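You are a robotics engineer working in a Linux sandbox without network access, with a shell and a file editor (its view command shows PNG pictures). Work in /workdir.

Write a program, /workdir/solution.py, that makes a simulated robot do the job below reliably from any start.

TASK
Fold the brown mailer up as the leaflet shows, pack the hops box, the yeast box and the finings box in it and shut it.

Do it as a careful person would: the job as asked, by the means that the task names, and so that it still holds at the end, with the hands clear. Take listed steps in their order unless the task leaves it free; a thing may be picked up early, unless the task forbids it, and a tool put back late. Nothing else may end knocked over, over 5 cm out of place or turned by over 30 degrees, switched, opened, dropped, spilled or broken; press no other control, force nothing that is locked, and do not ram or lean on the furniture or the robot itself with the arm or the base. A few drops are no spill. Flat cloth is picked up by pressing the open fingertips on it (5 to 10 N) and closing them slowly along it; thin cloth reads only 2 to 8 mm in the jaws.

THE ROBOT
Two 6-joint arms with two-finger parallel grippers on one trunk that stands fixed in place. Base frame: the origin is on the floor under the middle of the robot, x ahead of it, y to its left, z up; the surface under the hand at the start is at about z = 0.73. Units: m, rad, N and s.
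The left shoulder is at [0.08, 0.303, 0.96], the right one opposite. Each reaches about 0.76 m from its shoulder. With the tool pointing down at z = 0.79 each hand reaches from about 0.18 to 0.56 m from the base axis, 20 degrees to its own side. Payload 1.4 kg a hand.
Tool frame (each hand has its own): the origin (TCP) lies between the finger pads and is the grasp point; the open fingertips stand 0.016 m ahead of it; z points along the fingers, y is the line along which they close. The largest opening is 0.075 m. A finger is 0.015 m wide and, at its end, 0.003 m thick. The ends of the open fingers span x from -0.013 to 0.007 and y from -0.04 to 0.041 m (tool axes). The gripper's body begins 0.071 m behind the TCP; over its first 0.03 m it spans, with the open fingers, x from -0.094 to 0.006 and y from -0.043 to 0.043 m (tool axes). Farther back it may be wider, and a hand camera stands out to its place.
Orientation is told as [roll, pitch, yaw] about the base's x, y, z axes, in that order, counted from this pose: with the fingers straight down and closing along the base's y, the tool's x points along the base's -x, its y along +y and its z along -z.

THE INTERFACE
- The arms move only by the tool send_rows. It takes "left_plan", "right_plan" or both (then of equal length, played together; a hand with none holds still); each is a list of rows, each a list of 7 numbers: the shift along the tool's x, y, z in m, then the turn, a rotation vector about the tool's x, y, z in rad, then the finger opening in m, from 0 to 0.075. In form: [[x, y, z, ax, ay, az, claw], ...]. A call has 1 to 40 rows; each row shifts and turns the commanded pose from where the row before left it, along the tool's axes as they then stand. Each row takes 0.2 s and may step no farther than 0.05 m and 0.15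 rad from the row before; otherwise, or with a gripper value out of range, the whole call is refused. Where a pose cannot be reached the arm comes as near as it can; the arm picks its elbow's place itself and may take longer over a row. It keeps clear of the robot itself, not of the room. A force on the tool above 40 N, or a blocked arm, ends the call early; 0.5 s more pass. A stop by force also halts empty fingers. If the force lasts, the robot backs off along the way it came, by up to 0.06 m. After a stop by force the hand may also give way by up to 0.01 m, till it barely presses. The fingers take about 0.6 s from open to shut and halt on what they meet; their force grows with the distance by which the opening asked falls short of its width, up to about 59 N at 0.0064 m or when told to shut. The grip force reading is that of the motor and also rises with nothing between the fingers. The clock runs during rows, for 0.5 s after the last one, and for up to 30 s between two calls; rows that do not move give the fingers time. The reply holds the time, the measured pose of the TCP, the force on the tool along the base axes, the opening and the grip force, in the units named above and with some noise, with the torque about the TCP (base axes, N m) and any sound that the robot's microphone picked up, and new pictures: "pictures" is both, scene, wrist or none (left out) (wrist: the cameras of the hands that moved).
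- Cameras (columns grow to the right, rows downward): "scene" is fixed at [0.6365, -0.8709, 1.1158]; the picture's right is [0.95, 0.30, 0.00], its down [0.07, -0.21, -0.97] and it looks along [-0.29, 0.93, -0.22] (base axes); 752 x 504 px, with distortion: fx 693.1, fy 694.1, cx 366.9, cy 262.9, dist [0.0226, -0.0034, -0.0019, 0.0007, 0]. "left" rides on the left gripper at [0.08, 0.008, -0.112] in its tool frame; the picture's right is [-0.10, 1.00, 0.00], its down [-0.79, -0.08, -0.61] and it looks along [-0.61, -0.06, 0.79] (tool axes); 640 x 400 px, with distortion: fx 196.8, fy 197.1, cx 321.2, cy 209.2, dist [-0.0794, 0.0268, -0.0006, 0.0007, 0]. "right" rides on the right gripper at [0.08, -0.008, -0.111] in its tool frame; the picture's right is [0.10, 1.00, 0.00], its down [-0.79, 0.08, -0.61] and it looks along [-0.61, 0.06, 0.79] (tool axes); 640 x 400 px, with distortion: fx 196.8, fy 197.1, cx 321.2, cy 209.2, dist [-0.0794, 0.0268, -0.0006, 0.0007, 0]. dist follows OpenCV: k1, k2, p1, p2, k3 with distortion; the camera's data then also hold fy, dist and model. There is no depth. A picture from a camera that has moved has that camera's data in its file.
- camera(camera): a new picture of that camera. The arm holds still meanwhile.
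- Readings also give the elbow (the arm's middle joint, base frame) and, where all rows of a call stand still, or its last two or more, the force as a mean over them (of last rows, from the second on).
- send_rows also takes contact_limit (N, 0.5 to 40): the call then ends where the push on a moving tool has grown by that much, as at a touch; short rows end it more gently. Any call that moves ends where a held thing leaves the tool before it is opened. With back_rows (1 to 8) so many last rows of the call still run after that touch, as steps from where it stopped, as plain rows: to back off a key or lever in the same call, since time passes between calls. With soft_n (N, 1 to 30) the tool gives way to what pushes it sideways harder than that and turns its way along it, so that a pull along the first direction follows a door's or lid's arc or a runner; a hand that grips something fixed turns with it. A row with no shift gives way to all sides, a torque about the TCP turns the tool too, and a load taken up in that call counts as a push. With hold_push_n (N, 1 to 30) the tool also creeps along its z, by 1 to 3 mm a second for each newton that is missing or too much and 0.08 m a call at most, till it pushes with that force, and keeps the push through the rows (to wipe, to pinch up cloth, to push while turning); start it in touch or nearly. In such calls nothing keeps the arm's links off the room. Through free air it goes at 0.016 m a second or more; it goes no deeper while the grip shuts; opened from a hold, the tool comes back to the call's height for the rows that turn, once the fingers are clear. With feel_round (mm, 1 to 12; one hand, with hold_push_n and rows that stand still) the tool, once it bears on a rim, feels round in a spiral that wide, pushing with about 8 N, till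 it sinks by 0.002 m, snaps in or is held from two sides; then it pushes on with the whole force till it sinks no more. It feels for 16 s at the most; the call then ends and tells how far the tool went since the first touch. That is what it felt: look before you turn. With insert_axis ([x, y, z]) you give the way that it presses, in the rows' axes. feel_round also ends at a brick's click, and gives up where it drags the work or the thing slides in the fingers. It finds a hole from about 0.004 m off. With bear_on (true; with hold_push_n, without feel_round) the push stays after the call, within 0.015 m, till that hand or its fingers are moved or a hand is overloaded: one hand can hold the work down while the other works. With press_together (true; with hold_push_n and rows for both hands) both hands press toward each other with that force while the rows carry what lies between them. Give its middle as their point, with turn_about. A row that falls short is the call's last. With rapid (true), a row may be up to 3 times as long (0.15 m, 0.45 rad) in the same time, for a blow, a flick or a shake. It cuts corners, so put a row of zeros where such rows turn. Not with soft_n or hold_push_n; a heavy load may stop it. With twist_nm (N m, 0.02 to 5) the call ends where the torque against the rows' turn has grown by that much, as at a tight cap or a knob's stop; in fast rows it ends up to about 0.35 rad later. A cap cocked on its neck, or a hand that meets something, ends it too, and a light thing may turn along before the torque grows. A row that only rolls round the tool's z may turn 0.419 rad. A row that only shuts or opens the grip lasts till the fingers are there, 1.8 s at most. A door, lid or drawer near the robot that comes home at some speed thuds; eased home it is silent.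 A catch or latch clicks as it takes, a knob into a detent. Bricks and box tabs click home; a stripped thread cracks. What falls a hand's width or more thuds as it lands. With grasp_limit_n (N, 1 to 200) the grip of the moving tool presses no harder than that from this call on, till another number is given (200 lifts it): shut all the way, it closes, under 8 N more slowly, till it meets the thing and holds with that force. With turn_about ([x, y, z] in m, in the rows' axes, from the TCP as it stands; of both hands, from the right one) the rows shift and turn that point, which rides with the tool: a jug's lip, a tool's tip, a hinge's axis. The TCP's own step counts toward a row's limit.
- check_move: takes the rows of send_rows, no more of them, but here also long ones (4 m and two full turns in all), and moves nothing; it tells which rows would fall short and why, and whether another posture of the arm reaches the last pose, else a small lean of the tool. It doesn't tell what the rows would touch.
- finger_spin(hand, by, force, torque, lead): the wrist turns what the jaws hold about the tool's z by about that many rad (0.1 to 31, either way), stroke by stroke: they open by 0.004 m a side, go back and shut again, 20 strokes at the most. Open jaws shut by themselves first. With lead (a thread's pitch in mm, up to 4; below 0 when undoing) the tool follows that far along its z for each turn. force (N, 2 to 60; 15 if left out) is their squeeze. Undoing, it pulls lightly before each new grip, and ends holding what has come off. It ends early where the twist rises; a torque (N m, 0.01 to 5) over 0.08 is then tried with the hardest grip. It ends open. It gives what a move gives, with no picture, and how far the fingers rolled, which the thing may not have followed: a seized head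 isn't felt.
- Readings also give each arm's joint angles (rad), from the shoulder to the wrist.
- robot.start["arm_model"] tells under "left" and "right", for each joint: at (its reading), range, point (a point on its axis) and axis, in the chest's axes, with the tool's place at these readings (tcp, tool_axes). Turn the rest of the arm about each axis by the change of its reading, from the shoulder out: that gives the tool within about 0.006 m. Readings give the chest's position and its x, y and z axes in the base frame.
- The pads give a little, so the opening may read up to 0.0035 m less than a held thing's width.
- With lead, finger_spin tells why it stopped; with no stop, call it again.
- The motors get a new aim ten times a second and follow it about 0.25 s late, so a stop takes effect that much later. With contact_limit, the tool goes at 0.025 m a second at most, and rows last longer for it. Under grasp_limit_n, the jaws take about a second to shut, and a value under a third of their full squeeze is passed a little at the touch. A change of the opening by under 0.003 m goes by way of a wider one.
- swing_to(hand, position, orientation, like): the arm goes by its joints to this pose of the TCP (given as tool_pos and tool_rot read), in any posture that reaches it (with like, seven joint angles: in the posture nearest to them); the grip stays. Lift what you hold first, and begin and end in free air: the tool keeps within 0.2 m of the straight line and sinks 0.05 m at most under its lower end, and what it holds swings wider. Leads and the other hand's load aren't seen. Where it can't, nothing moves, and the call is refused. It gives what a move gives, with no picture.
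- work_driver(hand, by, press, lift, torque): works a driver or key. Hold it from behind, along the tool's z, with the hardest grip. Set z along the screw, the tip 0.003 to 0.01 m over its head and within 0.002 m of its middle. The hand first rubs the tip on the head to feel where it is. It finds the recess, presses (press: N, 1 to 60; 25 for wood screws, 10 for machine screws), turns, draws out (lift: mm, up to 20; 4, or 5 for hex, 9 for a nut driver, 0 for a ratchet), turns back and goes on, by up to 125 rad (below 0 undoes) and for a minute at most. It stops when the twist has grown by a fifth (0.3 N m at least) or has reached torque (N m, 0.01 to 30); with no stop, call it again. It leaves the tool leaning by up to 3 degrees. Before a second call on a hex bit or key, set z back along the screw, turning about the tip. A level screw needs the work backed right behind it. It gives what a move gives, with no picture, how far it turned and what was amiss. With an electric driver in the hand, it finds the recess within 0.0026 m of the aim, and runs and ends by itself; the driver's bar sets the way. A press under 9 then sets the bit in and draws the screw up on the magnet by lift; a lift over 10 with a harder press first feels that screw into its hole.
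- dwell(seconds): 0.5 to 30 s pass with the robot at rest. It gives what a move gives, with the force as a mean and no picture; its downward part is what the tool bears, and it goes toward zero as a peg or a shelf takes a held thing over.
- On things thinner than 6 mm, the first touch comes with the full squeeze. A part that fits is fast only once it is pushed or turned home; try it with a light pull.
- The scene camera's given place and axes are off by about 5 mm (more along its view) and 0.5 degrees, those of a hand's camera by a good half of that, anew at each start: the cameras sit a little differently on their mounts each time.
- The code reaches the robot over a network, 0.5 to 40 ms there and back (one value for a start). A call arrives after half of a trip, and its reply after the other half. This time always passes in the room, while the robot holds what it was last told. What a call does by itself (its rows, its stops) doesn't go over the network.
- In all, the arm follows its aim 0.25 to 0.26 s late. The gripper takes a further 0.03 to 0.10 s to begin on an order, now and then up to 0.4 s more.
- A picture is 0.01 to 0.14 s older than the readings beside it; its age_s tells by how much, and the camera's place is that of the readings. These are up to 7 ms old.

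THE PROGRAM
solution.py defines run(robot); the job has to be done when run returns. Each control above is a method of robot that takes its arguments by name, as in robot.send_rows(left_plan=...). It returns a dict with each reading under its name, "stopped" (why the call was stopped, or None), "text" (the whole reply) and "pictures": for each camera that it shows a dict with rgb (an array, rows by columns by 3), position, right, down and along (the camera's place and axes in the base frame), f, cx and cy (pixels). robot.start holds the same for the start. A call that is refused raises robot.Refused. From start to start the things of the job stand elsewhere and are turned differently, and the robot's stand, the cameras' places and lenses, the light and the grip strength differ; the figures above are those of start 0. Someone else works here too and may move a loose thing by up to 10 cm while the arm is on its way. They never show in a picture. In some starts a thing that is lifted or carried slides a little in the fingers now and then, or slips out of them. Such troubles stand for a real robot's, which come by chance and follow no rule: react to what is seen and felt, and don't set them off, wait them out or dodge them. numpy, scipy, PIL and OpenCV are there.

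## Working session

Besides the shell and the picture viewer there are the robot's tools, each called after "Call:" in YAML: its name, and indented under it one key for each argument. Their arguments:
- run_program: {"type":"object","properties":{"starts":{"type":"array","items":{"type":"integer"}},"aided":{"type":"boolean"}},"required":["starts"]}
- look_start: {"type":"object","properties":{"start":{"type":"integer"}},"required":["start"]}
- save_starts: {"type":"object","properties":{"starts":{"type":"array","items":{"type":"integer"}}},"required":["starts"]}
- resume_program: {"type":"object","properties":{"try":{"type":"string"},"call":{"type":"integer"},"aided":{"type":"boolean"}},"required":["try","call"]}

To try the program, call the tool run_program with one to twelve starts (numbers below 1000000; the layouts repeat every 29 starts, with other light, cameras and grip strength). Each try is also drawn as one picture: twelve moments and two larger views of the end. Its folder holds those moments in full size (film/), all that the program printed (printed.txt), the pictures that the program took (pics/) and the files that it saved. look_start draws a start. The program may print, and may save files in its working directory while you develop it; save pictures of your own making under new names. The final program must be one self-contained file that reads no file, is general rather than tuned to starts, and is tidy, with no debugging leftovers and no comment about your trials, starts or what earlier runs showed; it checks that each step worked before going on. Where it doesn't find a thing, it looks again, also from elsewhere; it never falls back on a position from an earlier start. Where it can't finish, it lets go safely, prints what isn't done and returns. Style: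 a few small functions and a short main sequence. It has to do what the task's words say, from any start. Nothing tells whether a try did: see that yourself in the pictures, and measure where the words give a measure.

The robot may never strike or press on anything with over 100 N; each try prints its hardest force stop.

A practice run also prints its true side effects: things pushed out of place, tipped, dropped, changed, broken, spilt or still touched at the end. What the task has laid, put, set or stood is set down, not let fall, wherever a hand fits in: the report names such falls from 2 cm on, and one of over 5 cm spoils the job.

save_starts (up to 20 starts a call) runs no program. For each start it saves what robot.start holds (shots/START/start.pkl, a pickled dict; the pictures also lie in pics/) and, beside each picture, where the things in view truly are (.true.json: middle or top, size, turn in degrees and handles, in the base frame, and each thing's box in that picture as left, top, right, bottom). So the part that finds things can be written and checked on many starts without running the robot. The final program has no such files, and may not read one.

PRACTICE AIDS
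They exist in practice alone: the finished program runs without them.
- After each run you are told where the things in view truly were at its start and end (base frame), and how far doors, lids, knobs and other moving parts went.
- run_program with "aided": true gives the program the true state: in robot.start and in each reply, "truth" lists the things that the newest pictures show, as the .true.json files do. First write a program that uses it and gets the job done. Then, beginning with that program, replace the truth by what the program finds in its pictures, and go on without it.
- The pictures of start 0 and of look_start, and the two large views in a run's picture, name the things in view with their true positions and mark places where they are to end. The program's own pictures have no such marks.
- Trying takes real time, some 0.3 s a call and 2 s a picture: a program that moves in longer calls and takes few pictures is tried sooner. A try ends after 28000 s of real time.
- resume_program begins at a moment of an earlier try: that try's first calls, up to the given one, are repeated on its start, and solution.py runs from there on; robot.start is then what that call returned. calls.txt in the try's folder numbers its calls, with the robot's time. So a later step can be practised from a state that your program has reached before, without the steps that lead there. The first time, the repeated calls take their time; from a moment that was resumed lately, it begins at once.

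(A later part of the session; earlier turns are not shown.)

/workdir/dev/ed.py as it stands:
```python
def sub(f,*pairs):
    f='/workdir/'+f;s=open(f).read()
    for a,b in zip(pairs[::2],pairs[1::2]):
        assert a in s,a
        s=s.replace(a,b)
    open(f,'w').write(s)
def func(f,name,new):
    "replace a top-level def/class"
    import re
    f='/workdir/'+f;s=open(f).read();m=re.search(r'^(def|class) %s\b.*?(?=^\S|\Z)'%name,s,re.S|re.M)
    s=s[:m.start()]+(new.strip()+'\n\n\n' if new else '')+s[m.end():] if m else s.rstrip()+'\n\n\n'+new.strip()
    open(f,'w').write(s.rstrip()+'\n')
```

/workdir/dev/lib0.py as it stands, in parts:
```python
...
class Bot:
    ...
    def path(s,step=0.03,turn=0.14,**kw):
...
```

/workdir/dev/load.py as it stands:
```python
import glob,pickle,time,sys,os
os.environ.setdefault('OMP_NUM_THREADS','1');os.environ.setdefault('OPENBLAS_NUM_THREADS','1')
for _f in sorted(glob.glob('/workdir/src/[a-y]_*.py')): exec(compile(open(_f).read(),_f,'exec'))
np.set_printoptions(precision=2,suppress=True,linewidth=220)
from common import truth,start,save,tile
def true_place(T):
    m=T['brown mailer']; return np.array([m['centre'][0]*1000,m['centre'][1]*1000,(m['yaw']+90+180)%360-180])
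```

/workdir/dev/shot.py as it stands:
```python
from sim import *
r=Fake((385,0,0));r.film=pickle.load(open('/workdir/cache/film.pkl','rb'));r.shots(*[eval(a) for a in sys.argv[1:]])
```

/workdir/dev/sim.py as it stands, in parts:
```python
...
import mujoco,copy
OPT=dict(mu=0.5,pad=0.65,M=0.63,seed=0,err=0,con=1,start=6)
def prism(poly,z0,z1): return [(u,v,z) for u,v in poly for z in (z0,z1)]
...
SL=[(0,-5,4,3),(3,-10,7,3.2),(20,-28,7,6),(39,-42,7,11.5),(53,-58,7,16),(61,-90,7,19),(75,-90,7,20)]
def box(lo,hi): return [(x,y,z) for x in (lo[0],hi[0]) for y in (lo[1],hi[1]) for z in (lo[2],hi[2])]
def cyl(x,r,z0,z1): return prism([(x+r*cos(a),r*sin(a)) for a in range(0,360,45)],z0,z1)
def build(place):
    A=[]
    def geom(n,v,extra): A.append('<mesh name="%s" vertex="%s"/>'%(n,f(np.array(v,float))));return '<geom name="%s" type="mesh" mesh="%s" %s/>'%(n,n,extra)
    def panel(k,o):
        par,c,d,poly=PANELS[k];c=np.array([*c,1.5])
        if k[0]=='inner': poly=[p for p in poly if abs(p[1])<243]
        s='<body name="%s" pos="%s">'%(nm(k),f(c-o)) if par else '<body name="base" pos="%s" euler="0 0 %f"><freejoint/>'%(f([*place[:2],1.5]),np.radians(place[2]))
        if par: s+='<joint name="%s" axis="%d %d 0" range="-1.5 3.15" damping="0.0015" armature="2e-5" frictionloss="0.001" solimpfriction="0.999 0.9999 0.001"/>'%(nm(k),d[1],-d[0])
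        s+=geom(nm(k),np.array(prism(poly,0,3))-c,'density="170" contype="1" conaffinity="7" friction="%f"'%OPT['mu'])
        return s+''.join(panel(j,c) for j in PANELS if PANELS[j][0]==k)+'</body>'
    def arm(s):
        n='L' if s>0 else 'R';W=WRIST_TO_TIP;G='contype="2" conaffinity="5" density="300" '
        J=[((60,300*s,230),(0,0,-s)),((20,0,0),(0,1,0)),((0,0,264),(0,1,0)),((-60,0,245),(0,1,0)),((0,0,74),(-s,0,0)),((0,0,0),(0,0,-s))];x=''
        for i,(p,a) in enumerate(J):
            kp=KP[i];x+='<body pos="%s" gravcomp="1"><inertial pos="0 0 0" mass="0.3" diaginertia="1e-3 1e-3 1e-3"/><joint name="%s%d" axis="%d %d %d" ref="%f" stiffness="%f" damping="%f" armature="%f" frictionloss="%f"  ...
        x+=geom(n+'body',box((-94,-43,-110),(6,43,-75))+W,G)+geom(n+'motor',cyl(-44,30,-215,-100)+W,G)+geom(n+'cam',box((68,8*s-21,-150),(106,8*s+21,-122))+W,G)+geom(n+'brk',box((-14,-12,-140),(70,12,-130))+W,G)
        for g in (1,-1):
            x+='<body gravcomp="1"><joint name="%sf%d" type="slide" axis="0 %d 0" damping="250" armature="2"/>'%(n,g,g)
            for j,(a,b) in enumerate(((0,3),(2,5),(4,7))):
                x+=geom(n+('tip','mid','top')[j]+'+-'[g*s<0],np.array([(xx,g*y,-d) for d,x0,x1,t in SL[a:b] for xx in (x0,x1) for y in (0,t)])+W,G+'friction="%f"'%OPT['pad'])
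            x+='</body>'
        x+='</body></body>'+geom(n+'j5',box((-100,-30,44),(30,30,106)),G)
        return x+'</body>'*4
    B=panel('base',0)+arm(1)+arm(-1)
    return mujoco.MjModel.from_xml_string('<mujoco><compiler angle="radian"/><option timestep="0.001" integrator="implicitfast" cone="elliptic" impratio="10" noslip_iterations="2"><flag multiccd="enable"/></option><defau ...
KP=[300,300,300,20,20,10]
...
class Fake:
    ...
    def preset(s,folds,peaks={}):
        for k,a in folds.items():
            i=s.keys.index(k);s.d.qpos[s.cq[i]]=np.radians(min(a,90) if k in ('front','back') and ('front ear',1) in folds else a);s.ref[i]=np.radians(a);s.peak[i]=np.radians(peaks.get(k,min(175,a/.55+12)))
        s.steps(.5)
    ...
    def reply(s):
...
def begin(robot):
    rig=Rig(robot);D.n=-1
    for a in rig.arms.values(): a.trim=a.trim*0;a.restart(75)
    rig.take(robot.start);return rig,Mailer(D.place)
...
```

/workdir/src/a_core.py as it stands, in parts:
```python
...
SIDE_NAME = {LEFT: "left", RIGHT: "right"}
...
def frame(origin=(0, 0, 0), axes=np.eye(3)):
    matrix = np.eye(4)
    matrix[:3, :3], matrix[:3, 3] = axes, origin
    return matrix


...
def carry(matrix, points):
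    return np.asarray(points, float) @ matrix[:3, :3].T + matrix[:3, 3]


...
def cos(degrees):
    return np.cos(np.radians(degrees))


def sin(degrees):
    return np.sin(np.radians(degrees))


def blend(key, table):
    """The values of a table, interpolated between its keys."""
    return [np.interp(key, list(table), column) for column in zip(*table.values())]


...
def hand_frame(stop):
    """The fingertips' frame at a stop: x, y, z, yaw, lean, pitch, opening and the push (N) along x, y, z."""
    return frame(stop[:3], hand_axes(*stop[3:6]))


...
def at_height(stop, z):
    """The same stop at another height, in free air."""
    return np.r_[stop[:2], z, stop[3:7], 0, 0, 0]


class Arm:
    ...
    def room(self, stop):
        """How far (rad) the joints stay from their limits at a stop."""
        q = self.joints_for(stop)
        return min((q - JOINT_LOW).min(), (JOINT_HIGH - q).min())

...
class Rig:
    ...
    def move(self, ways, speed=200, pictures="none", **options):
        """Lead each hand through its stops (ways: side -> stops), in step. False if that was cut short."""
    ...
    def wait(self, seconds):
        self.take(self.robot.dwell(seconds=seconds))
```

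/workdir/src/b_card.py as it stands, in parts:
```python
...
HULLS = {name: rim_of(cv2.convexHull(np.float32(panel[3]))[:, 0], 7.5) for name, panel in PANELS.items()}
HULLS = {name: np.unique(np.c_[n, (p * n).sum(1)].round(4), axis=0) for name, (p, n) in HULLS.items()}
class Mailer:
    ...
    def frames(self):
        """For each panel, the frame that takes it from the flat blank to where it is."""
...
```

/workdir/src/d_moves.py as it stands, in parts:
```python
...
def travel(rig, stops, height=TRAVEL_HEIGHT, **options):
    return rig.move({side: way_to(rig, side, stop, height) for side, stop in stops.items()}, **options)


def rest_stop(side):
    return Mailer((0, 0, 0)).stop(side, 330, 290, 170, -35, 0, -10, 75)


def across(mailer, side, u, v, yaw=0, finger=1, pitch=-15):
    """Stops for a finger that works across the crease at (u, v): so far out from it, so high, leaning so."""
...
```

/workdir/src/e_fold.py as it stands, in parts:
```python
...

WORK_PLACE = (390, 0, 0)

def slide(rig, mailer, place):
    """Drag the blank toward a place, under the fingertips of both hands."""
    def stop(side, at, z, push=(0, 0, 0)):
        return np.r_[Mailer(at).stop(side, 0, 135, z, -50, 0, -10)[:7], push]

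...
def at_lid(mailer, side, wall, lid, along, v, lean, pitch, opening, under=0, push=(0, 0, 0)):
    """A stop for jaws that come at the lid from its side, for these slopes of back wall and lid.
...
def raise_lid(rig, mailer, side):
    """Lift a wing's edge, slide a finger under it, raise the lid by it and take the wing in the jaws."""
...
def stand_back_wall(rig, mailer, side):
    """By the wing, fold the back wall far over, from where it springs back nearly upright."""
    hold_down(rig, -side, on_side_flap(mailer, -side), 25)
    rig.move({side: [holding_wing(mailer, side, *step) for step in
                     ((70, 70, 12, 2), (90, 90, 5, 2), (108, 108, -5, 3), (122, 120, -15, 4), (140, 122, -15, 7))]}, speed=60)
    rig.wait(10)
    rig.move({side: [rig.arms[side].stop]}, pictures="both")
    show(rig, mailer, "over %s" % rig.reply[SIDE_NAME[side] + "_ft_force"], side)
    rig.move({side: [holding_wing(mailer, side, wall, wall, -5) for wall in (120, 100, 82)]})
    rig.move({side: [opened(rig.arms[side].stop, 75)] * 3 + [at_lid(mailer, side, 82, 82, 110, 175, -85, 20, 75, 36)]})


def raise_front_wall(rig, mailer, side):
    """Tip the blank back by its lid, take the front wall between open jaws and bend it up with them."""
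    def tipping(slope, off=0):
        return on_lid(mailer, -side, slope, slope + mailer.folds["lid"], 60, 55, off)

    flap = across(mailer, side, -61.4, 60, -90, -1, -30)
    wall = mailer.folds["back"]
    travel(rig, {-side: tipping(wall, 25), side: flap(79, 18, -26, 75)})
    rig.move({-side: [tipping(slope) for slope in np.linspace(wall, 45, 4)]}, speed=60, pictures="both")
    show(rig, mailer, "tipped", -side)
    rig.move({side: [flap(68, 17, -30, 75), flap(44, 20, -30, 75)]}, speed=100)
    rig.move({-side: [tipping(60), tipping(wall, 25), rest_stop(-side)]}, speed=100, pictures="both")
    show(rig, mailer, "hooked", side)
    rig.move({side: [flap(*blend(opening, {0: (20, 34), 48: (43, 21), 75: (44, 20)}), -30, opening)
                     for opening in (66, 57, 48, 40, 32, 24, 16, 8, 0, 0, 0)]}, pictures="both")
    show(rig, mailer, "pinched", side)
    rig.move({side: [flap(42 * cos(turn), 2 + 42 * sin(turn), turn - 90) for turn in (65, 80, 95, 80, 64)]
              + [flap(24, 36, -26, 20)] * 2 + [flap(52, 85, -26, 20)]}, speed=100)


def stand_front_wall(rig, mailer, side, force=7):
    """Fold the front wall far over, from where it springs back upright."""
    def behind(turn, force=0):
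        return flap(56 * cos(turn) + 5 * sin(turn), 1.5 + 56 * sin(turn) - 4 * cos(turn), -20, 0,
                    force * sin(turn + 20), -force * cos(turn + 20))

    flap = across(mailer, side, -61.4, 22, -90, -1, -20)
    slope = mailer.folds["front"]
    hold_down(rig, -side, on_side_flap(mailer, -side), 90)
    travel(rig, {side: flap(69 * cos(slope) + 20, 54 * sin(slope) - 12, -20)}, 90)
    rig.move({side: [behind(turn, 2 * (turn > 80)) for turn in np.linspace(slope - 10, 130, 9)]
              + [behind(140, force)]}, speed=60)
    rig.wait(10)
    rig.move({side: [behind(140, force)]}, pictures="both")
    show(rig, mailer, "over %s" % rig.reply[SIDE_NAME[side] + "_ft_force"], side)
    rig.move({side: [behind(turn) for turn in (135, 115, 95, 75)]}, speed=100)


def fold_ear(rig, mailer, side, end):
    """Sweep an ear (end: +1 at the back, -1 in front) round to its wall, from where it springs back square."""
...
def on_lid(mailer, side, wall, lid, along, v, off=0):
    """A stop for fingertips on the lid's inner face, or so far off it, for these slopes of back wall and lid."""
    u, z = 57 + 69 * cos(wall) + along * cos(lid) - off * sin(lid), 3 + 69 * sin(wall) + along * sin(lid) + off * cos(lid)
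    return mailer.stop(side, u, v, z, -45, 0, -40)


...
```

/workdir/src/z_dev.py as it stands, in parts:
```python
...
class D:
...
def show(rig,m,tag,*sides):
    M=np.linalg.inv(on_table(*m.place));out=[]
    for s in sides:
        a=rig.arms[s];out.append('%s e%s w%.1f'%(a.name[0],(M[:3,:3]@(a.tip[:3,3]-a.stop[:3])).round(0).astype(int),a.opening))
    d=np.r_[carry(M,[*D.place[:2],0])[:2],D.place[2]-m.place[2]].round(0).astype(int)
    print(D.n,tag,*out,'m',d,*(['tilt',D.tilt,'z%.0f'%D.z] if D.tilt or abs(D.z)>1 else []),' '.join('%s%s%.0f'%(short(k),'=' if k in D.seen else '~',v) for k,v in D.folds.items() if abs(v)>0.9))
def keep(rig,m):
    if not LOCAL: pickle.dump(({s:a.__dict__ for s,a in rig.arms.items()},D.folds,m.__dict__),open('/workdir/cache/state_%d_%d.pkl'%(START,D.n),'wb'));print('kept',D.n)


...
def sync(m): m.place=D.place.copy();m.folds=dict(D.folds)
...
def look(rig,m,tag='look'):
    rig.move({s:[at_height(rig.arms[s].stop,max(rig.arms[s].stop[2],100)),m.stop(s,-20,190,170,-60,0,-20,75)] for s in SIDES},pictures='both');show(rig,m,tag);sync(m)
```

Call:
resume_program:
  try: "runs/036_start6"
  call: 29
  aided: true

```text
start 6: the program ran to its end; ended at 271 s after 58 calls; force stops 2, the hardest at 40 N; side effects: none; picture: runs/038_start6/film.png
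truly, at the start (base frame, m): brown mailer middle [0.391, -0.047, 0.731], turned -92.0 degrees; hops box middle [0.602, 0.195, 0.738], turned -26.0 degrees; brown mailer inside top [0.395, -0.047, 0.733], turned -92.0 degrees; yeast box middle [0.543, -0.317, 0.738], turned -75.0 degrees; finings box middle [0.689, -0.358, 0.738], turned -34.0 degrees; brown mailer right inner wall middle [0.383, -0.255, 0.731], turned to 0.0 degrees (shut 90.0, open 0.0); brown mailer right wall top middle [0.385, -0.218, 0.731], turned to 0.0 degrees (shut 90.0, open 0.0); brown mailer right front ear middle [0.292, -0.166, 0.731], turned to -0.0 degrees (shut 90.0, open 0.0); brown mailer right outer wall middle [0.386, -0.18, 0.731], turned to 0.0 degrees (shut 90.0, open 0.0); brown mailer left front ear middle [0.301, 0.079, 0.731], turned to -0.0 degrees (shut 90.0, open 0.0); brown mailer right back ear middle [0.481, -0.173, 0.731], turned to 0.0 degrees (shut 90.0, open 0.0); brown mailer front wall middle [0.295, -0.043, 0.731], turned to 0.0 degrees (shut 90.0, open 0.0); brown mailer left outer wall middle [0.396, 0.086, 0.731], turned to 0.0 degrees (shut 90.0, open 0.0); brown mailer left wall top middle [0.398, 0.124, 0.731], turned to 0.0 degrees (shut 90.0, open 0.0); brown mailer left inner wall middle [0.399, 0.161, 0.731], turned to 0.0 degrees (shut 90.0, open 0.0); brown mailer back wall middle [0.487, -0.051, 0.731], turned to -0.0 degrees (shut 90.0, open 0.0)
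truly, at the end (base frame, m): brown mailer middle [0.5, 0.019, 0.731], turned -63.0 degrees; hops box middle [0.603, 0.162, 0.738], turned -15.0 degrees; brown mailer inside top [0.504, 0.021, 0.733], turned -63.0 degrees; finings box middle [0.689, -0.358, 0.738], turned -34.0 degrees; brown mailer left inner wall middle [0.407, 0.205, 0.732], turned to 0.1 degrees (shut 90.0, open 0.0); brown mailer left wall top middle [0.424, 0.172, 0.732], turned to -0.1 degrees (shut 90.0, open 0.0); brown mailer right front ear middle [0.477, -0.129, 0.752], turned to -1.4 degrees (shut 90.0, open 0.0); brown mailer left outer wall middle [0.441, 0.138, 0.732], turned to 0.0 degrees (shut 90.0, open 0.0); brown mailer right outer wall middle [0.56, -0.1, 0.732], turned to 0.0 degrees (shut 90.0, open 0.0); brown mailer front wall middle [0.422, -0.02, 0.753], turned to 39.4 degrees (shut 90.0, open 0.0); brown mailer right wall top middle [0.577, -0.133, 0.732], turned to -0.2 degrees (shut 90.0, open 0.0); brown mailer left back ear middle [0.503, 0.121, 0.772], turned to 101.0 degrees (shut 90.0, open 0.0); brown mailer left front ear middle [0.367, 0.09, 0.752], turned to -1.3 degrees (shut 90.0, open 0.0); brown mailer right back ear middle [0.621, -0.057, 0.762], turned to -1.0 degrees (shut 90.0, open 0.0); brown mailer right inner wall middle [0.594, -0.167, 0.732], turned to 0.2 degrees (shut 90.0, open 0.0); brown mailer back wall middle [0.566, 0.052, 0.764], turned to 69.2 degrees (shut 90.0, open 0.0)
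truly, parts that move: brown mailer right inner wall turns from 90 (shut) to 0 (open) degrees: 0 at the start, 0 to 0.7 on the way, 0.2 at the end; brown mailer right wall top turns from 90 (shut) to 0 (open) degrees: 0 at the start, -0.3 to 0.1 on the way, -0.2 at the end; brown mailer right front ear turns from 90 (shut) to 0 (open) degrees: -0 at the start, -2.6 to 0.7 on the way, -1.4 at the end; brown mailer right outer wall turns from 90 (shut) to 0 (open) degrees: 0 at the start, -0.7 to 0.7 on the way, 0 at the end; brown mailer left front ear turns from 90 (shut) to 0 (open) degrees: -0 at the start, -1.4 to 0.1 on the way, -1.3 at the end; brown mailer right back ear turns from 90 (shut) to 0 (open) degrees: 0 at the start, -1.2 to 0 on the way, -1 at the end; brown mailer front wall turns from 90 (shut) to 0 (open) degrees: 0 at the start, 0 to 85.9 on the way, 39.4 at the end; brown mailer left outer wall turns from 90 (shut) to 0 (open) degrees: 0 at the start, 0 to 0 on the way, 0 at the end
31 tipped l e[-3  2 -1] w0.0 m [3 0 0] tilt 17 z18 BA=64 lbe=-1 lw=-2 rbe~-1
33 hooked r e[-1  0  0] w74.7 m [3 0 0] tilt 14 z16 BA=64 lbe~-1 lw~-2 rbe=-1
34 pinched r e[7 3 6] w3.7 m [19  1 -1] FR=52 BA=65 lbe~-1 lw~-2 rbe=-1
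36 look m [15  7  0] FR~40 BA~68 lbe=-1 lw=-2 rbe~-1
kept 36
   #40 right hand out of reach, approached as far as the arm can: row 11 (row 11: the arm would meet the robot's body; short by 0.018 m and 0.0 rad)
43 over [-4.6, -2.8, 3.5] r e[-9 -7 -8] w0.0 m [37  0 10] FR=81 BA=68 lbe=-1 lw=-2 rbe=-1
45 look m [37  0 10] FR~45 BA~68 lbe=-1 lw=-2 rbe~-1
kept 45
52 over [-5.3, -3.5, 2.5] r e[-13  -8 -12] w0.0 m [30 -3  6] FR=86 BA=68 lbe=-1 lw=-2 rbe~-1
54 look m [31 -3  7] FR~49 BA~68 lbe=-1 lw=-2 rbe~-1
kept 54
61 over [-4.8, -1.7, 3.2] r e[-15  -8 -15] w0.0 m [30 -3  7] FR=84 BA=68 lbe=-1 lw=-2 rbe~-1
63 look m [32 -2  7] FR~49 BA~67 lbe=-1 lw=-2 rbe~-1
kept 63
68 ear l e[-1 -2  2] w0.0 m [ 0 -3  6] FR~49 BA=70 lbe=170 lw=-2 rbe=-1
72 ear l e[ 2  0 -1] w0.0 m [ 6 -5  5] FR=48 BA=70 lfe=-1 lbe=101 lw~-2 rbe=-1
75 look m [ 6 -5  5] FR~48 BA~70 lfe=-1 lbe=101 lw=-2 rbe~-1
kept 75
   #79 stopped in row 21 (right hand): the force on the tool passed its limit at 40 N (the readings are from after the stop); the commanded pose is now the measured one
   #80 stopped in row 5 (right hand): the force on the tool passed its limit at 40 N (the readings are from after the stop); the commanded pose is now the measured one
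80 ear r e[0 0 0] w0.0 m [-1  0 -1] FR=39 BA~70 lfe=-1 lbe=101 lw~-2 rfe=-1 rbe=-1
   #84 right hand out of reach, approached as far as the arm can: row 16 (row 16: joint 4 at its end (1 is at the shoulder); short by 0.009 m and 0.052 rad)
84 ear r e[0 0 0] w0.0 m [-6  8 -2] FR=39 BA~70 lfe=-1 lbe=101 lw~-2 rfe=-1 rbe=-1
   #86 right hand out of reach, approached as far as the arm can: row 1 (row 1: joint 4 at its end (1 is at the shoulder); short by 0.008 m and 0.052 rad)
   #87 right hand out of reach, approached as far as the arm can: row 1 (row 1: joint 4 at its end (1 is at the shoulder); short by 0.013 m and 0.017 rad)
87 look m [-6  8 -2] FR=39 BA=69 lfe=-1 lbe=101 lw~-2 rfe=-1 rbe=-1
kept 87
```

```bash
cd /workdir
python - <<'E'
import sys;sys.path.insert(0,'dev')
from ed import *
sub('src/e_fold.py','WORK_PLACE = (390, 0, 0)','TIPPING_PLACE = (410, 0, 0)\nWORK_PLACE = (370, 0, 0)')
func('src/e_fold.py','raise_front_wall','''
def raise_front_wall(rig, mailer, side):
    """Tip the blank back by its lid, take the front wall between open jaws and bend it up with them."""
    def tipping(slope, off=0):
        return on_lid(mailer, -side, slope, slope + mailer.folds["lid"], 60, 55, off)

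    def flap(*where):
        return across(mailer, side, -61.4, 50, -90, -1, -28)(*where)

    def holding(turn):
        return flap(50 * cos(turn), 2 + 50 * sin(turn), turn - 90)

    wall = mailer.folds["back"]
    travel(rig, {-side: tipping(wall, 25), side: flap(79, 18, -28, 75)})
    rig.move({-side: [tipping(slope) for slope in np.linspace(wall, 45, 4)]}, speed=60, pictures="both")
    show(rig, mailer, "tipped", -side)
    rig.move({side: [flap(68, 17, -32, 75), flap(42, 19, -38, 75)]
              + [flap(*blend(opening, {0: (27, 36), 40: (41, 21), 75: (42, 19)}), -38, opening)
                 for opening in (66, 57, 48, 40, 32, 24, 16, 8, 0, 0, 0)]}, speed=100, pictures="both")
    show(rig, mailer, "pinched", side)
    rig.move({-side: [tipping(60), tipping(wall, 25), rest_stop(-side)], side: [holding(55)] * 3}, speed=100)
    mailer.place = np.array(WORK_PLACE, float)
    rig.move({side: [holding(turn) for turn in (80, 95, 108)]}, speed=60, pictures="both")
    show(rig, mailer, "bent", side)
    rig.wait(4)
    rig.move({side: [holding(80), holding(60)] + [flap(35, 42, -30, 20)] * 2 + [flap(45, 85, -20, 20)]}, speed=100)
''')
func('src/e_fold.py','holding_lid','''
def holding_lid(mailer, side, wall, lid, opening=0, v=58, push=(0, 0, 0)):
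    return at_lid(mailer, side, wall, lid, 90 + (v - 58) * 0.45, v, -90, 25, opening, opening / 2 - 1.5, push)
''')
func('src/e_fold.py','hold_by_lid','''
def hold_by_lid(rig, mailer, side, wall):
    """Take the lid in the jaws, bring the back wall to this slope and press the mailer on the table by it."""
    slopes = np.array([mailer.folds["back"], mailer.folds["back"] + mailer.folds["lid"]])
    upright = slopes + 84 - slopes[1]

    def around_lid(part, v=58):
        there = holding_lid(mailer, side, *(slopes + part * (upright - slopes)), 75 * (1 - part), v)
        return np.r_[there[:3], holding_lid(mailer, side, 80, 76 + 8 * part)[3:6], there[6:]]

    travel(rig, {side: around_lid(0, 170)})
    rig.move({side: [around_lid(part) for part in (*np.linspace(0, 1, 8), 1, 1)]}, speed=120, pictures="both")
    show(rig, mailer, "lid pinched", side)
    mailer.place = np.array(WORK_PLACE, float)
    rig.move({side: [holding_lid(mailer, side, *upright), holding_lid(mailer, side, wall, wall),
                     holding_lid(mailer, side, wall, wall, push=(0, 0, -9)),
                     holding_lid(mailer, side, wall, 82, push=((84 - wall) / 3, 0, -9))]}, speed=60, pictures="both")
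    mailer.folds["back"] = wall
    show(rig, mailer, "lid held", side)
''')
func('src/e_fold.py','release_lid','''
def release_lid(rig, mailer, side):
    free = holding_lid(mailer, side, 84, 82, 75)
    rig.move({side: [at_height(rig.arms[side].stop, rig.arms[side].stop[2]), free, free, holding_lid(mailer, side, 82, 80, 75, 170)]})
''')
func('src/e_fold.py','stand_front_wall','''
def stand_front_wall(rig, mailer, side, force=7):
    """Fold the front wall far over, from where it springs back upright."""
    def behind(turn, force=0):
        return flap(56 * cos(turn) + 5 * sin(turn), 1.5 + 56 * sin(turn) - 4 * cos(turn), -10, 0,
                    force * sin(turn + 20), -force * cos(turn + 20))

    flap = across(mailer, side, -61.4, 22, -90, -1, -20)
    slope = mailer.folds["front"]
    travel(rig, {side: flap(69 * cos(slope) + 20, 54 * sin(slope) - 8, -8)}, 90)
    rig.move({side: [behind(turn, 2 * (turn > 80)) for turn in np.linspace(slope - 10, 130, 9)]
              + [behind(140, force)]}, speed=60)
    rig.wait(10)
    rig.move({side: [behind(140, force)]}, pictures="both")
    show(rig, mailer, "over %s" % rig.reply[SIDE_NAME[side] + "_ft_force"], side, -side)
    rig.move({side: [behind(turn) for turn in (135, 115, 95, 72)] + [at_height(behind(72), 100)]}, speed=100, pictures="both")
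    show(rig, mailer, "stood")
''')
sub('dev/sim.py','friction="0.4"','friction="0.3"','pad=0.65','pad=0.55',"box((-94,-43,-110),(6,43,-75))","box((-94,-43,-117),(6,43,-85))")
E
cat > dev/x13.py <<'E'
def trial(robot):
    robot.preset({'back':74},{'back':135,'lid':15})
    rig,m=begin(robot);D.m=m;s=1;look(rig,m)
    raise_front_wall(rig,m,-s);look(rig,m)
    hold_by_lid(rig,m,s,84)
    stand_front_wall(rig,m,-s)
    for e in (1,-1): fold_ear(rig,m,-s,e)
    release_lid(rig,m,s);look(rig,m)
E
cd dev; python sim.py x13 410 0 0 err=1 seed=2
```

```text
1 look m [0 0 0] BA=74
3 tipped l e[0 0 0] w-0.0 m [2 0 0] tilt 14 z15 BA=59
4 pinched r e[2 0 2] w2.9 m [-6 -1 -1] tilt 5 z6 FR=46 BA=50 LI=-2
6 bent r e[0 0 1] w2.9 m [2 1 1] tilt 8 z9 FR=100 BA=64 LI=-1
9 look m [-9  0  0] FR=53 BA=67
   #10 !LJ4 -18
   #11 !LJ4 0
11 lid pinched l e[1 0 0] w3.0 m [-1  0  0] FR=53 BA=82 LI=2
12 lid held l e[ 1  1 -2] w3.0 m [-9  0  0] FR=53 BA=76 LI=6
   #14 base:l_frontear 36, base:r_frontear 36, l_frontear:l_outer 14, r_frontear:r_outer 14
   #16 base:l_frontear 33, base:r_frontear 33
16 over [0. 0. 0.] r e[-13   0  -5] w-0.1 l e[ 3  2 -1] w3.0 m [-2  0  1] FR=133 BA=79 LI=3 lfe=-2 lbe=-2 lt=1 li=1 rfe=-2 rbe=-2 rt=1 rw=-2
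17 stood m [-3  1  1] FR=78 BA=78 LI=4 lbe=-1 lt=1 li=1 rbe=-1 rt=1 rw=-1
19 ear r e[-1 -2 -2] w-0.0 m [-5  1  0] FR=75 BA=75 LI=8 lbe=-1 rbe=170 rw=-9
   #22 !beamR -5, !RJ3 -0
   #23 r_frontear:r_outer 22, base:r_frontear 11, Rj5:r_wing 16, !beamR -3, !RJ3 2
23 ear r e[ -8 -12   0] w-0.0 m [-28  18   4] tilt 3 z6 FR=66 BA=40 LI=43 lo=-1 rfe=139 rbe=100 ro=3 rw=-27
   #26 !LJ4 8
   #27 !LJ4 8
27 look m [-21  -2   1] FR=69 BA=62 LI=20 lbe=-1 rfe=83 rbe=101 rw=-8
sim 101 s in 31 s
```

```bash
cd /workdir/dev && cat load.py && cat > t5.py <<'E'
from sim import *
r=Fake((370,0,0));rig,m=begin(r);a=rig.arms[1]
for x in (360,375):
  m.place[0]=x
  for lean in (-90,-100,-80,-70):
    for pitch in (25,35):
        o=[]
        for along,v in ((90,58),(110,110),(120,160),(80,165)):
            st=at_lid(m,1,62,62,along,v,-90,25,75,36);st[3:6]=at_lid(m,1,80,78,90,58,lean,pitch,0)[3:6];o.append(a.room(st))
        print(x,lean,pitch,np.round(o,2)*100,st[3:6])
E
python t5.py
```

```text
import glob,pickle,time,sys,os
os.environ.setdefault('OMP_NUM_THREADS','1');os.environ.setdefault('OPENBLAS_NUM_THREADS','1')
for _f in sorted(glob.glob('/workdir/src/[a-y]_*.py')): exec(compile(open(_f).read(),_f,'exec'))
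np.set_printoptions(precision=2,suppress=True,linewidth=220)
from common import truth,start,save,tile
def true_place(T):
    m=T['brown mailer']; return np.array([m['centre'][0]*1000,m['centre'][1]*1000,(m['yaw']+90+180)%360-180])
360 -90 25 [40. 39.  5. 22.] [-90. -12. -65.]
360 -90 35 [55. 28.  3. 23.] [-90. -12. -55.]
360 -100 25 [ 14. -40. -58. -35.] [-100.2  -11.8  -67.1]
360 -100 35 [  9. -33. -47. -19.] [-100.2  -11.8  -57.1]
360 -80 25 [51. 46. 43. 43.] [-79.8 -11.8 -62.9]
360 -80 35 [65. 62. 44. 60.] [-79.8 -11.8 -52.9]
360 -70 25 [65. 58. 52. 51.] [-69.6 -11.3 -60.8]
360 -70 35 [77. 71. 67. 67.] [-69.6 -11.3 -50.8]
375 -90 25 [40. 31. -5. 15.] [-90. -12. -65.]
375 -90 35 [47. 19. -9. 16.] [-90. -12. -55.]
375 -100 25 [ -1. -40. -58. -53.] [-100.2  -11.8  -67.1]
375 -100 35 [-21. -32. -46. -42.] [-100.2  -11.8  -57.1]
375 -80 25 [50. 46. 43. 43.] [-79.8 -11.8 -62.9]
375 -80 35 [65. 59. 38. 55.] [-79.8 -11.8 -52.9]
375 -70 25 [65. 57. 52. 51.] [-69.6 -11.3 -60.8]
375 -70 35 [76. 71. 67. 67.] [-69.6 -11.3 -50.8]
```

```bash
cd /workdir && python - <<'E'
import sys;sys.path.insert(0,'dev')
from ed import *
func('src/e_fold.py','holding_lid','''
def holding_lid(mailer, side, wall, lid, push=(0, 0, 0)):
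    return at_lid(mailer, side, wall, lid, 90, 58, -90, 25, 0, -1.5, push)


def around_lid(mailer, side, wall, lid, v, opening):
    """A stop for jaws that have the lid's plane midway between them."""
    place = at_lid(mailer, side, wall, lid, 90, v, -90, 25, 0, -1.5)[:3]
    angles = at_lid(mailer, side, wall, 84 - opening / 10, 90, v, opening / 7 - 90, 25, 0)[3:6]
    return np.r_[place, angles, opening, 0, 0, 0]
''')
func('src/e_fold.py','hold_by_lid','''
def hold_by_lid(rig, mailer, side, forward=1):
    """Take the lid in the jaws, stand the back wall upright and press the mailer on the table by it."""
    slopes = np.array([mailer.folds["back"], mailer.folds["back"] + mailer.folds["lid"]])
    upright = slopes + 84 - slopes[1]
    travel(rig, {side: around_lid(mailer, side, *slopes, 170, 75)})
    rig.move({side: [around_lid(mailer, side, *(upright + (slopes - upright) * opening / 75), 58, opening)
                     for opening in (*np.linspace(75, 0, 8), 0, 0)]}, speed=120, pictures="both")
    show(rig, mailer, "lid pinched", side)
    mailer.place = np.array(WORK_PLACE, float)
    rig.move({side: [holding_lid(mailer, side, *upright), holding_lid(mailer, side, 90, 98),
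                     holding_lid(mailer, side, 90, 98, (0, 0, -10)),
                     holding_lid(mailer, side, 90, 82, (-forward, 0, -10))]}, speed=60, pictures="both")
    mailer.folds.update(back=90, lid=-8)
    show(rig, mailer, "lid held", side)
''')
func('src/e_fold.py','release_lid','''
def release_lid(rig, mailer, side):
    rig.move({side: [holding_lid(mailer, side, 86, 84)] + [around_lid(mailer, side, 84, 82, 58, 75)] * 2
              + [around_lid(mailer, side, 78, 74, v, 75) for v in (70, 170)]})
''')
func('src/e_fold.py','fold_ear','''
def fold_back_ear(rig, mailer, side):
    """Sweep a back ear round to its wall, from where it springs back square."""
    def beside_ear(turn, radius=48):
        out, inward = radius * cos(turn) + 4.5 * sin(turn), radius * sin(turn) - 4.5 * cos(turn)
        return mailer.stop(side, 61.4 - inward, 95 + out, 30 + 6 * sin(max(turn, 0)),
                           *blend(turn, {0: (5, -55, -10), 140: (55, -35, -25)}))

    travel(rig, {side: beside_ear(-15, 90)}, 90)
    rig.move({side: [beside_ear(turn) for turn in np.linspace(-25, 156, 13)]}, speed=100, pictures="both")
    show(rig, mailer, "ear", side)
    rig.wait(7)
    rig.move({side: [beside_ear(turn) for turn in (140, 120, 100, 80)] + [beside_ear(65, 70), at_height(beside_ear(70, 85), 90)]})


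def fold_front_ear(rig, mailer, side):
    """Take a front ear in the jaws, turn it round to its wall and back till it stands square."""
    def on_ear(turn, opening=0, height=46):
        yaw = 90 - max(turn, 25)
        out, inward = 36 * cos(turn), 36 * sin(turn)
        u, z = inward * sin(wall) - height * cos(wall) - 61.4, 1.5 + inward * cos(wall) + height * sin(wall)
        angles = Rotation.from_euler("YZY", (wall - 90, yaw, -12), degrees=True).as_euler("ZXY", degrees=True)
        return mailer.stop(side, u, 95 + out, z, *angles, opening)

    wall = min(mailer.folds["front"], 84)
    travel(rig, {side: on_ear(5, 60, 85)}, 100)
    rig.move({side: [on_ear(5, 60), on_ear(10, 30), on_ear(20, 10)] + [on_ear(25)] * 2
              + [on_ear(turn) for turn in np.linspace(40, 160, 9)]}, speed=100, pictures="both")
    show(rig, mailer, "ear", side)
    rig.wait(7)
    rig.move({side: [on_ear(turn) for turn in np.linspace(145, 88, 5)] + [on_ear(88, 40)] * 3 + [on_ear(88, 40, 90)]})
''')
func('src/e_fold.py','clamp_ears','')
E
cat > dev/x13.py <<'E'
def trial(robot):
    robot.preset({'back':70,'front':50},{'back':135,'lid':15})
    rig,m=begin(robot);D.m=m;s=1;look(rig,m)
    for s in SIDES:
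        hold_by_lid(rig,m,s)
        if s>0: stand_front_wall(rig,m,-s);sync(m)
        fold_back_ear(rig,m,-s);fold_front_ear(rig,m,-s)
        release_lid(rig,m,s);look(rig,m)
E
cd dev; python sim.py x13 362 0 0 err=1 seed=2
```

```text
1 look m [0 0 0] FR=50 BA=70
3 lid pinched l e[0 0 0] w3.0 m [-3  0  0] FR=49 BA=82 LI=2
4 lid held l e[ 2  0 -1] w3.0 m [-8  0  0] FR=49 BA=81 LI=1
   #6 base:l_frontear 46, base:r_frontear 46, l_frontear:l_outer 15, r_frontear:r_outer 16
   #8 base:l_frontear 42, base:r_frontear 42
8 over [0. 0. 0.] r e[-11  -1  -4] w-0.1 l e[2 2 0] w3.0 m [-2  0  1] FR=133 BA=87 LI=-5 lfe=-2 lbe=-2 lt=1 li=1 rfe=-2 rbe=-2 rw=-2
9 stood m [-2  0  1] FR=79 BA=86 LI=-5 lbe=-1 lt=1 li=1 rbe=-1 rw=-1
   #10 Rbody:lid 10
11 ear r e[-1 -2 -1] w-0.0 m [-3  0  0] FR=74 BA=81 LI=1 rbe=151 rw=-10
15 ear r e[ 0 -2  0] w2.7 m [-4  0 -1] FR=79 BA=81 LI=1 rfe=157 rbe=90 rw=-10
19 look m [-3  0  0] FR=79 BA=69 rfe=90 rbe=90 rw=-10
21 lid pinched r e[0 0 0] w3.0 m [-3  0  0] FR=77 BA=83 LI=1 rfe=90 rbe=89
22 lid held r e[2 0 0] w3.0 m [-7  0  0] FR=77 BA=84 LI=-2 rfe=90 rbe=89
24 ear l e[-2  2 -2] w-0.0 m [-8  0  0] FR=77 BA=84 LI=-2 lbe=158 rfe=90 rbe=89
28 ear l e[-3 -1 -1] w2.8 m [-7  0 -1] FR=79 BA=86 LI=-5 lfe=158 lbe=93 rfe=90 rbe=89
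32 look m [-8 -1  0] FR=78 BA=71 lfe=89 lbe=93 rfe=90 rbe=89 rw=-9
sim 135 s in 48 s
```

```bash
cd /workdir && python - <<'E'
import sys;sys.path.insert(0,'dev')
from ed import *
sub('src/e_fold.py','(122, 120, -15, 4), (140, 122, -15, 7)','(122, 114, -15, 4), (138, 106, -15, 6)','WORK_PLACE = (370','WORK_PLACE = (360','54 * sin(slope) - 8, -8)','54 * sin(slope) - 8, -4)')
E
cd dev; cat > t5.py <<'E'
from sim import *
r=Fake((360,0,0));rig,m=begin(r);a=rig.arms[1]
m.folds.update(back=90,lid=-6,front=85)
def dense(P):
    P=np.array(P,float);return np.concatenate([P[i]+(P[j]-P[i])*np.linspace(0,1,9)[:,None] for i in range(len(P)) for j in range(i)])
H=np.concatenate([dense(box((-94,-43,-117),(6,43,-85))),dense(cyl(-44,30,-215,-100)),dense(box((68,-13,-150),(106,29,-122)))]+[dense([(xx,y,-d) for d,x0,x1,t in SL[k:k+2] for xx in (x0,x1) for y in (-t,t)]) for k in range(6)])
for turn in (-25,0,45,90,125,156):
    out,inward=48*cos(turn)+4.5*sin(turn),48*sin(turn)-4.5*cos(turn);m.folds['back ear',1]=turn;F=m.frames();res=[]
    for yaw in range(-100,100,10):
      for lean in range(-70,71,10):
        for pitch in range(-50,11,10):
            st=m.stop(1,61.4-inward,95+out,32,yaw,lean,pitch);rm=a.room(st)
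            if rm<.15: continue
            P=carry(hand_frame(st),H);far=H[:,2]<-25;c=[P[:,2].min()-5]
            for k in ('back','lid','tuck','front',('wing',1),('back ear',1),('front ear',1)):
                Q=carry(np.linalg.inv(F[k]),P[far]);dd=np.maximum((Q@HULLS[k][:,:3].T-HULLS[k][:,3]).max(1),abs(Q[:,2]-1.5)-1.5);c.append((dd*np.clip(80/-H[far,2],1,3)).min())
            res.append((round(min(c)),yaw,lean,pitch))
    print(turn,sorted(res)[::-1][:9])
E
python t5.py
```

```text
-25 [(24, 20, -60, 0), (24, 20, -60, -10), (24, 10, -60, 0), (24, 0, -60, 0), (24, -10, -60, -10), (24, -20, -60, -20), (24, -30, -60, -10), (24, -30, -60, -20), (24, -40, -60, -20)]
0 [(24, 30, -60, 0), (24, 20, -60, -10), (24, 10, -60, -10), (24, 10, -60, -20), (24, 0, -60, 0), (24, 0, -60, -20), (24, -10, -60, 0), (24, -10, -60, -10), (24, -10, -60, -20)]
45 [(24, 50, -60, 0), (24, 40, -60, 0), (24, 40, -60, -10), (24, 30, -60, 0), (24, 30, -60, -10), (24, 20, -60, 0), (24, 20, -60, -10), (24, 20, -60, -20), (24, 10, -50, -20)]
90 [(24, 30, -60, 0), (24, 20, -60, -10), (24, 10, -60, -20), (23, 40, -60, 10), (23, 30, -60, 10), (23, 20, -60, 0), (23, 0, -60, -30), (22, 40, -50, 10), (22, -10, -60, -30)]
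125 [(20, -80, 10, -50), (20, -90, 20, -40), (19, 0, -20, -40), (19, -10, 0, -40), (19, -80, 10, -40), (19, -90, 20, -50), (18, 10, -10, -40), (18, 0, 0, -40), (18, 0, -10, -40)]
156 [(23, 0, 0, -50), (21, -90, 30, -10), (21, -90, 30, -20), (21, -90, 30, -30), (21, -100, 30, -20), (20, 10, 0, -50), (20, -10, 0, -50), (20, -90, 30, 10), (20, -90, 30, 0)]
```

```bash
cd /workdir && python - <<'E'
import sys;sys.path.insert(0,'dev')
from ed import *
sub('src/e_fold.py','''30 + 6 * sin(max(turn, 0)),
                           *blend(turn, {0: (5, -55, -10), 140: (55, -35, -25)}))''','''32, 0,
                           *blend(turn, {30: (-58, -15), 90: (-45, -27), 125: (-20, -40), 150: (-5, -45)}))''')
E
cat > dev/x13.py <<'E'
def trial(robot):
    robot.preset({'back':70,'front':50,'lid':-15},{'back':135,'lid':30})
    rig,m=begin(robot);D.m=m;s=1;look(rig,m)
    for s in SIDES:
        hold_by_lid(rig,m,s)
        if s>0: stand_front_wall(rig,m,-s);sync(m)
        fold_back_ear(rig,m,-s);fold_front_ear(rig,m,-s)
        release_lid(rig,m,s);look(rig,m)
E
cat > dev/x10.py <<'E'
def trial(robot):
    rig,m=begin(robot);D.m=m;s=1
    slide(rig,m,(325,0,0));look(rig,m)
    raise_lid(rig,m,s)
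    if rig.arms[s].opening<0.5: return
    stand_back_wall(rig,m,s);look(rig,m)
    slide(rig,m,TIPPING_PLACE);look(rig,m);keep(rig,m)
    raise_front_wall(rig,m,-s);look(rig,m);keep(rig,m)
    if m.folds['front']<20: return
    for s in SIDES:
        hold_by_lid(rig,m,s);keep(rig,m)
        if s>0:
            for F in (7,12,17):
                stand_front_wall(rig,m,-s,F);sync(m);keep(rig,m)
                if m.folds['front']<65: return
        fold_back_ear(rig,m,-s);fold_front_ear(rig,m,-s);keep(rig,m)
        release_lid(rig,m,s);look(rig,m);keep(rig,m)
E
./mk x10; cd dev; python sim.py x13 355 0 0 err=1 seed=2
```

```text
1 look m [0 0 0] FR=50 BA=66 LI=-15
3 lid pinched l e[0 0 0] w3.0 m [-8 -3  0] FR=48 BA=93 LI=-9
4 lid held l e[-2  0 -1] w3.0 m [-11  -3   0] FR=48 BA=84 LI=-3
   #6 base:l_frontear 49, base:r_frontear 49, l_frontear:l_outer 16, r_frontear:r_outer 16
   #8 base:l_frontear 44, base:r_frontear 44
8 over [0. 0. 0.] r e[-11  -2  -4] w-0.1 l e[-7  2 -3] w3.0 m [-2 -3  1] FR=133 BA=97 LI=-18 lfe=-2 lbe=-1 lt=1 li=1 rfe=-2 rbe=-1 rw=-2
9 stood m [-3 -2  0] FR=79 BA=95 LI=-16 lbe=-1 lt=1 li=1 rbe=-1 rw=-1
   #10 Rbody:tuck 10, Rbody:lid 11
   #11 base:r_backear 4
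11 ear r e[-1 -2 -1] w-0.0 m [-4  0  0] FR=73 BA=89 LI=-8 rbe=158 rw=-10
15 ear r e[ 0 -3  0] w2.6 m [-4  0  0] FR=79 BA=91 LI=-12 rfe=157 rbe=93 rw=-11
19 look m [-4 -2  0] FR=78 BA=68 LI=-10 lw=1 rfe=90 rbe=93 rw=-11
21 lid pinched r e[0 0 0] w3.0 m [-7  1  0] FR=76 BA=90 LI=-6 rfe=90 rbe=93
22 lid held r e[-1  0 -1] w3.0 m [-12   1   0] FR=76 BA=84 LI=-2 rfe=90 rbe=93
24 ear l e[-5  4 -4] w-0.0 m [8 2 0] tilt 1 z1 FR=74 BA=91 LI=-7 lbe=46 lo=-1 lw=157 rfe=90 rbe=92
   #25 base:r_backear 5
   #26 Lbody:l_wing 1
   #28 base:r_backear 5, Lbody:l_wing 9
28 ear l e[4 3 1] w2.7 m [4 0 0] FR=76 BA=92 LI=-8 lfe=156 lbe=36 lw=94 rfe=91 rbe=92
   #29 base:r_backear 2
   #30 base:r_backear 2, Lbody:l_wing 3
   #31 base:r_backear 2
32 look m [1 0 0] FR=77 BA=68 lfe=90 lbe=36 lw=76 rfe=91 rbe=92 rw=-9
sim 138 s in 46 s
```

```bash
cd /workdir/dev && python shot.py "[22,24]" "((-70,20),)" 4 4
```

```text
(no output)
```

View /workdir/v/a.png

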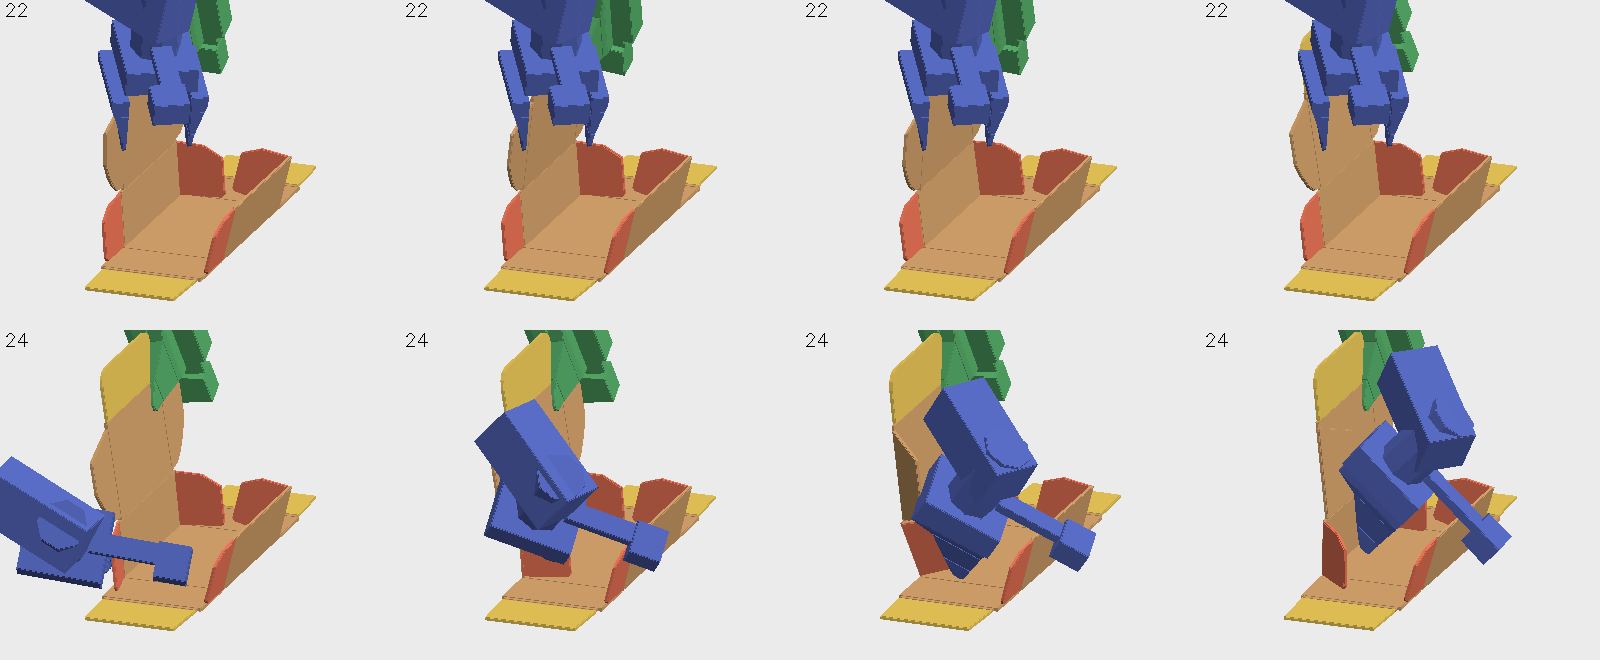

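```bash
cd /workdir/dev && cat > x14.py <<'E'
def tab(robot):
    m,d=robot.m,robot.d;c6=np.zeros(6);F=np.zeros(3)
    for k in range(d.ncon):
        if 0 in d.contact.geom[k]: mujoco.mj_contactForce(m,d,k,c6);F+=c6[:3]@d.contact.frame[k].reshape(3,3)
    return F.round(1)
def trial(robot):
    robot.preset({'back':70,'front':50,'lid':-15},{'back':135,'lid':30})
    rig,m=begin(robot);D.m=m;s=side=1;look(rig,m);mailer=m
    slopes = np.array([mailer.folds["back"], mailer.folds["back"] + mailer.folds["lid"]])
    upright = np.array([90,84.])
    travel(rig, {side: around_lid(mailer, side, *slopes, 170, 75)})
    rig.move({side: [around_lid(mailer, side, *(upright + (slopes - upright) * opening / 75), 58, opening)
                     for opening in (*np.linspace(75, 0, 8), 0, 0)]}, speed=120, pictures="both")
    for a in ((90,84),(90,84,(0,0,-5)),(90,84,(0,0,-10)),(90,80,(0,0,-10)),(95,80,(0,0,-10)),(100,80,(0,0,-10))):
        rig.move({s:[holding_lid(m,s,*a)]});show(rig,m,'%s %s'%(a,tab(robot)),s)
E
python sim.py x14 355 0 0 err=1 seed=2
```

```text
1 look m [0 0 0] FR=50 BA=66 LI=-15
4 (90, 84) [0.3 0.1 0.6] l e[-1  0  0] w3.0 m [ 1 -4  0] FR=48 BA=92 LI=-8
5 (90, 84, (0, 0, -5)) [ 0.4 -0.1  2.2] l e[-2  0  0] w3.0 m [ 1 -3  0] FR=48 BA=93 LI=-10
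6 (90, 84, (0, 0, -10)) [ 0.2 -0.7  6.5] l e[-5  0 -1] w3.0 m [ 1 -3  0] FR=48 BA=97 LI=-14
7 (90, 80, (0, 0, -10)) [ 0.3 -1.2  8.2] l e[-4  0 -1] w3.0 m [ 1 -3  0] FR=48 BA=97 LI=-18
8 (95, 80, (0, 0, -10)) [-0.8  0.5 10. ] l e[-3  0 -1] w3.0 m [ 2 -3  0] FR=48 BA=100 LI=-21
9 (100, 80, (0, 0, -10)) [ 0.6 -0.5  6.1] l e[-3  0 -2] w3.0 m [ 2 -3  0] FR=48 BA=105 LI=-26
sim 14 s in 2 s
```

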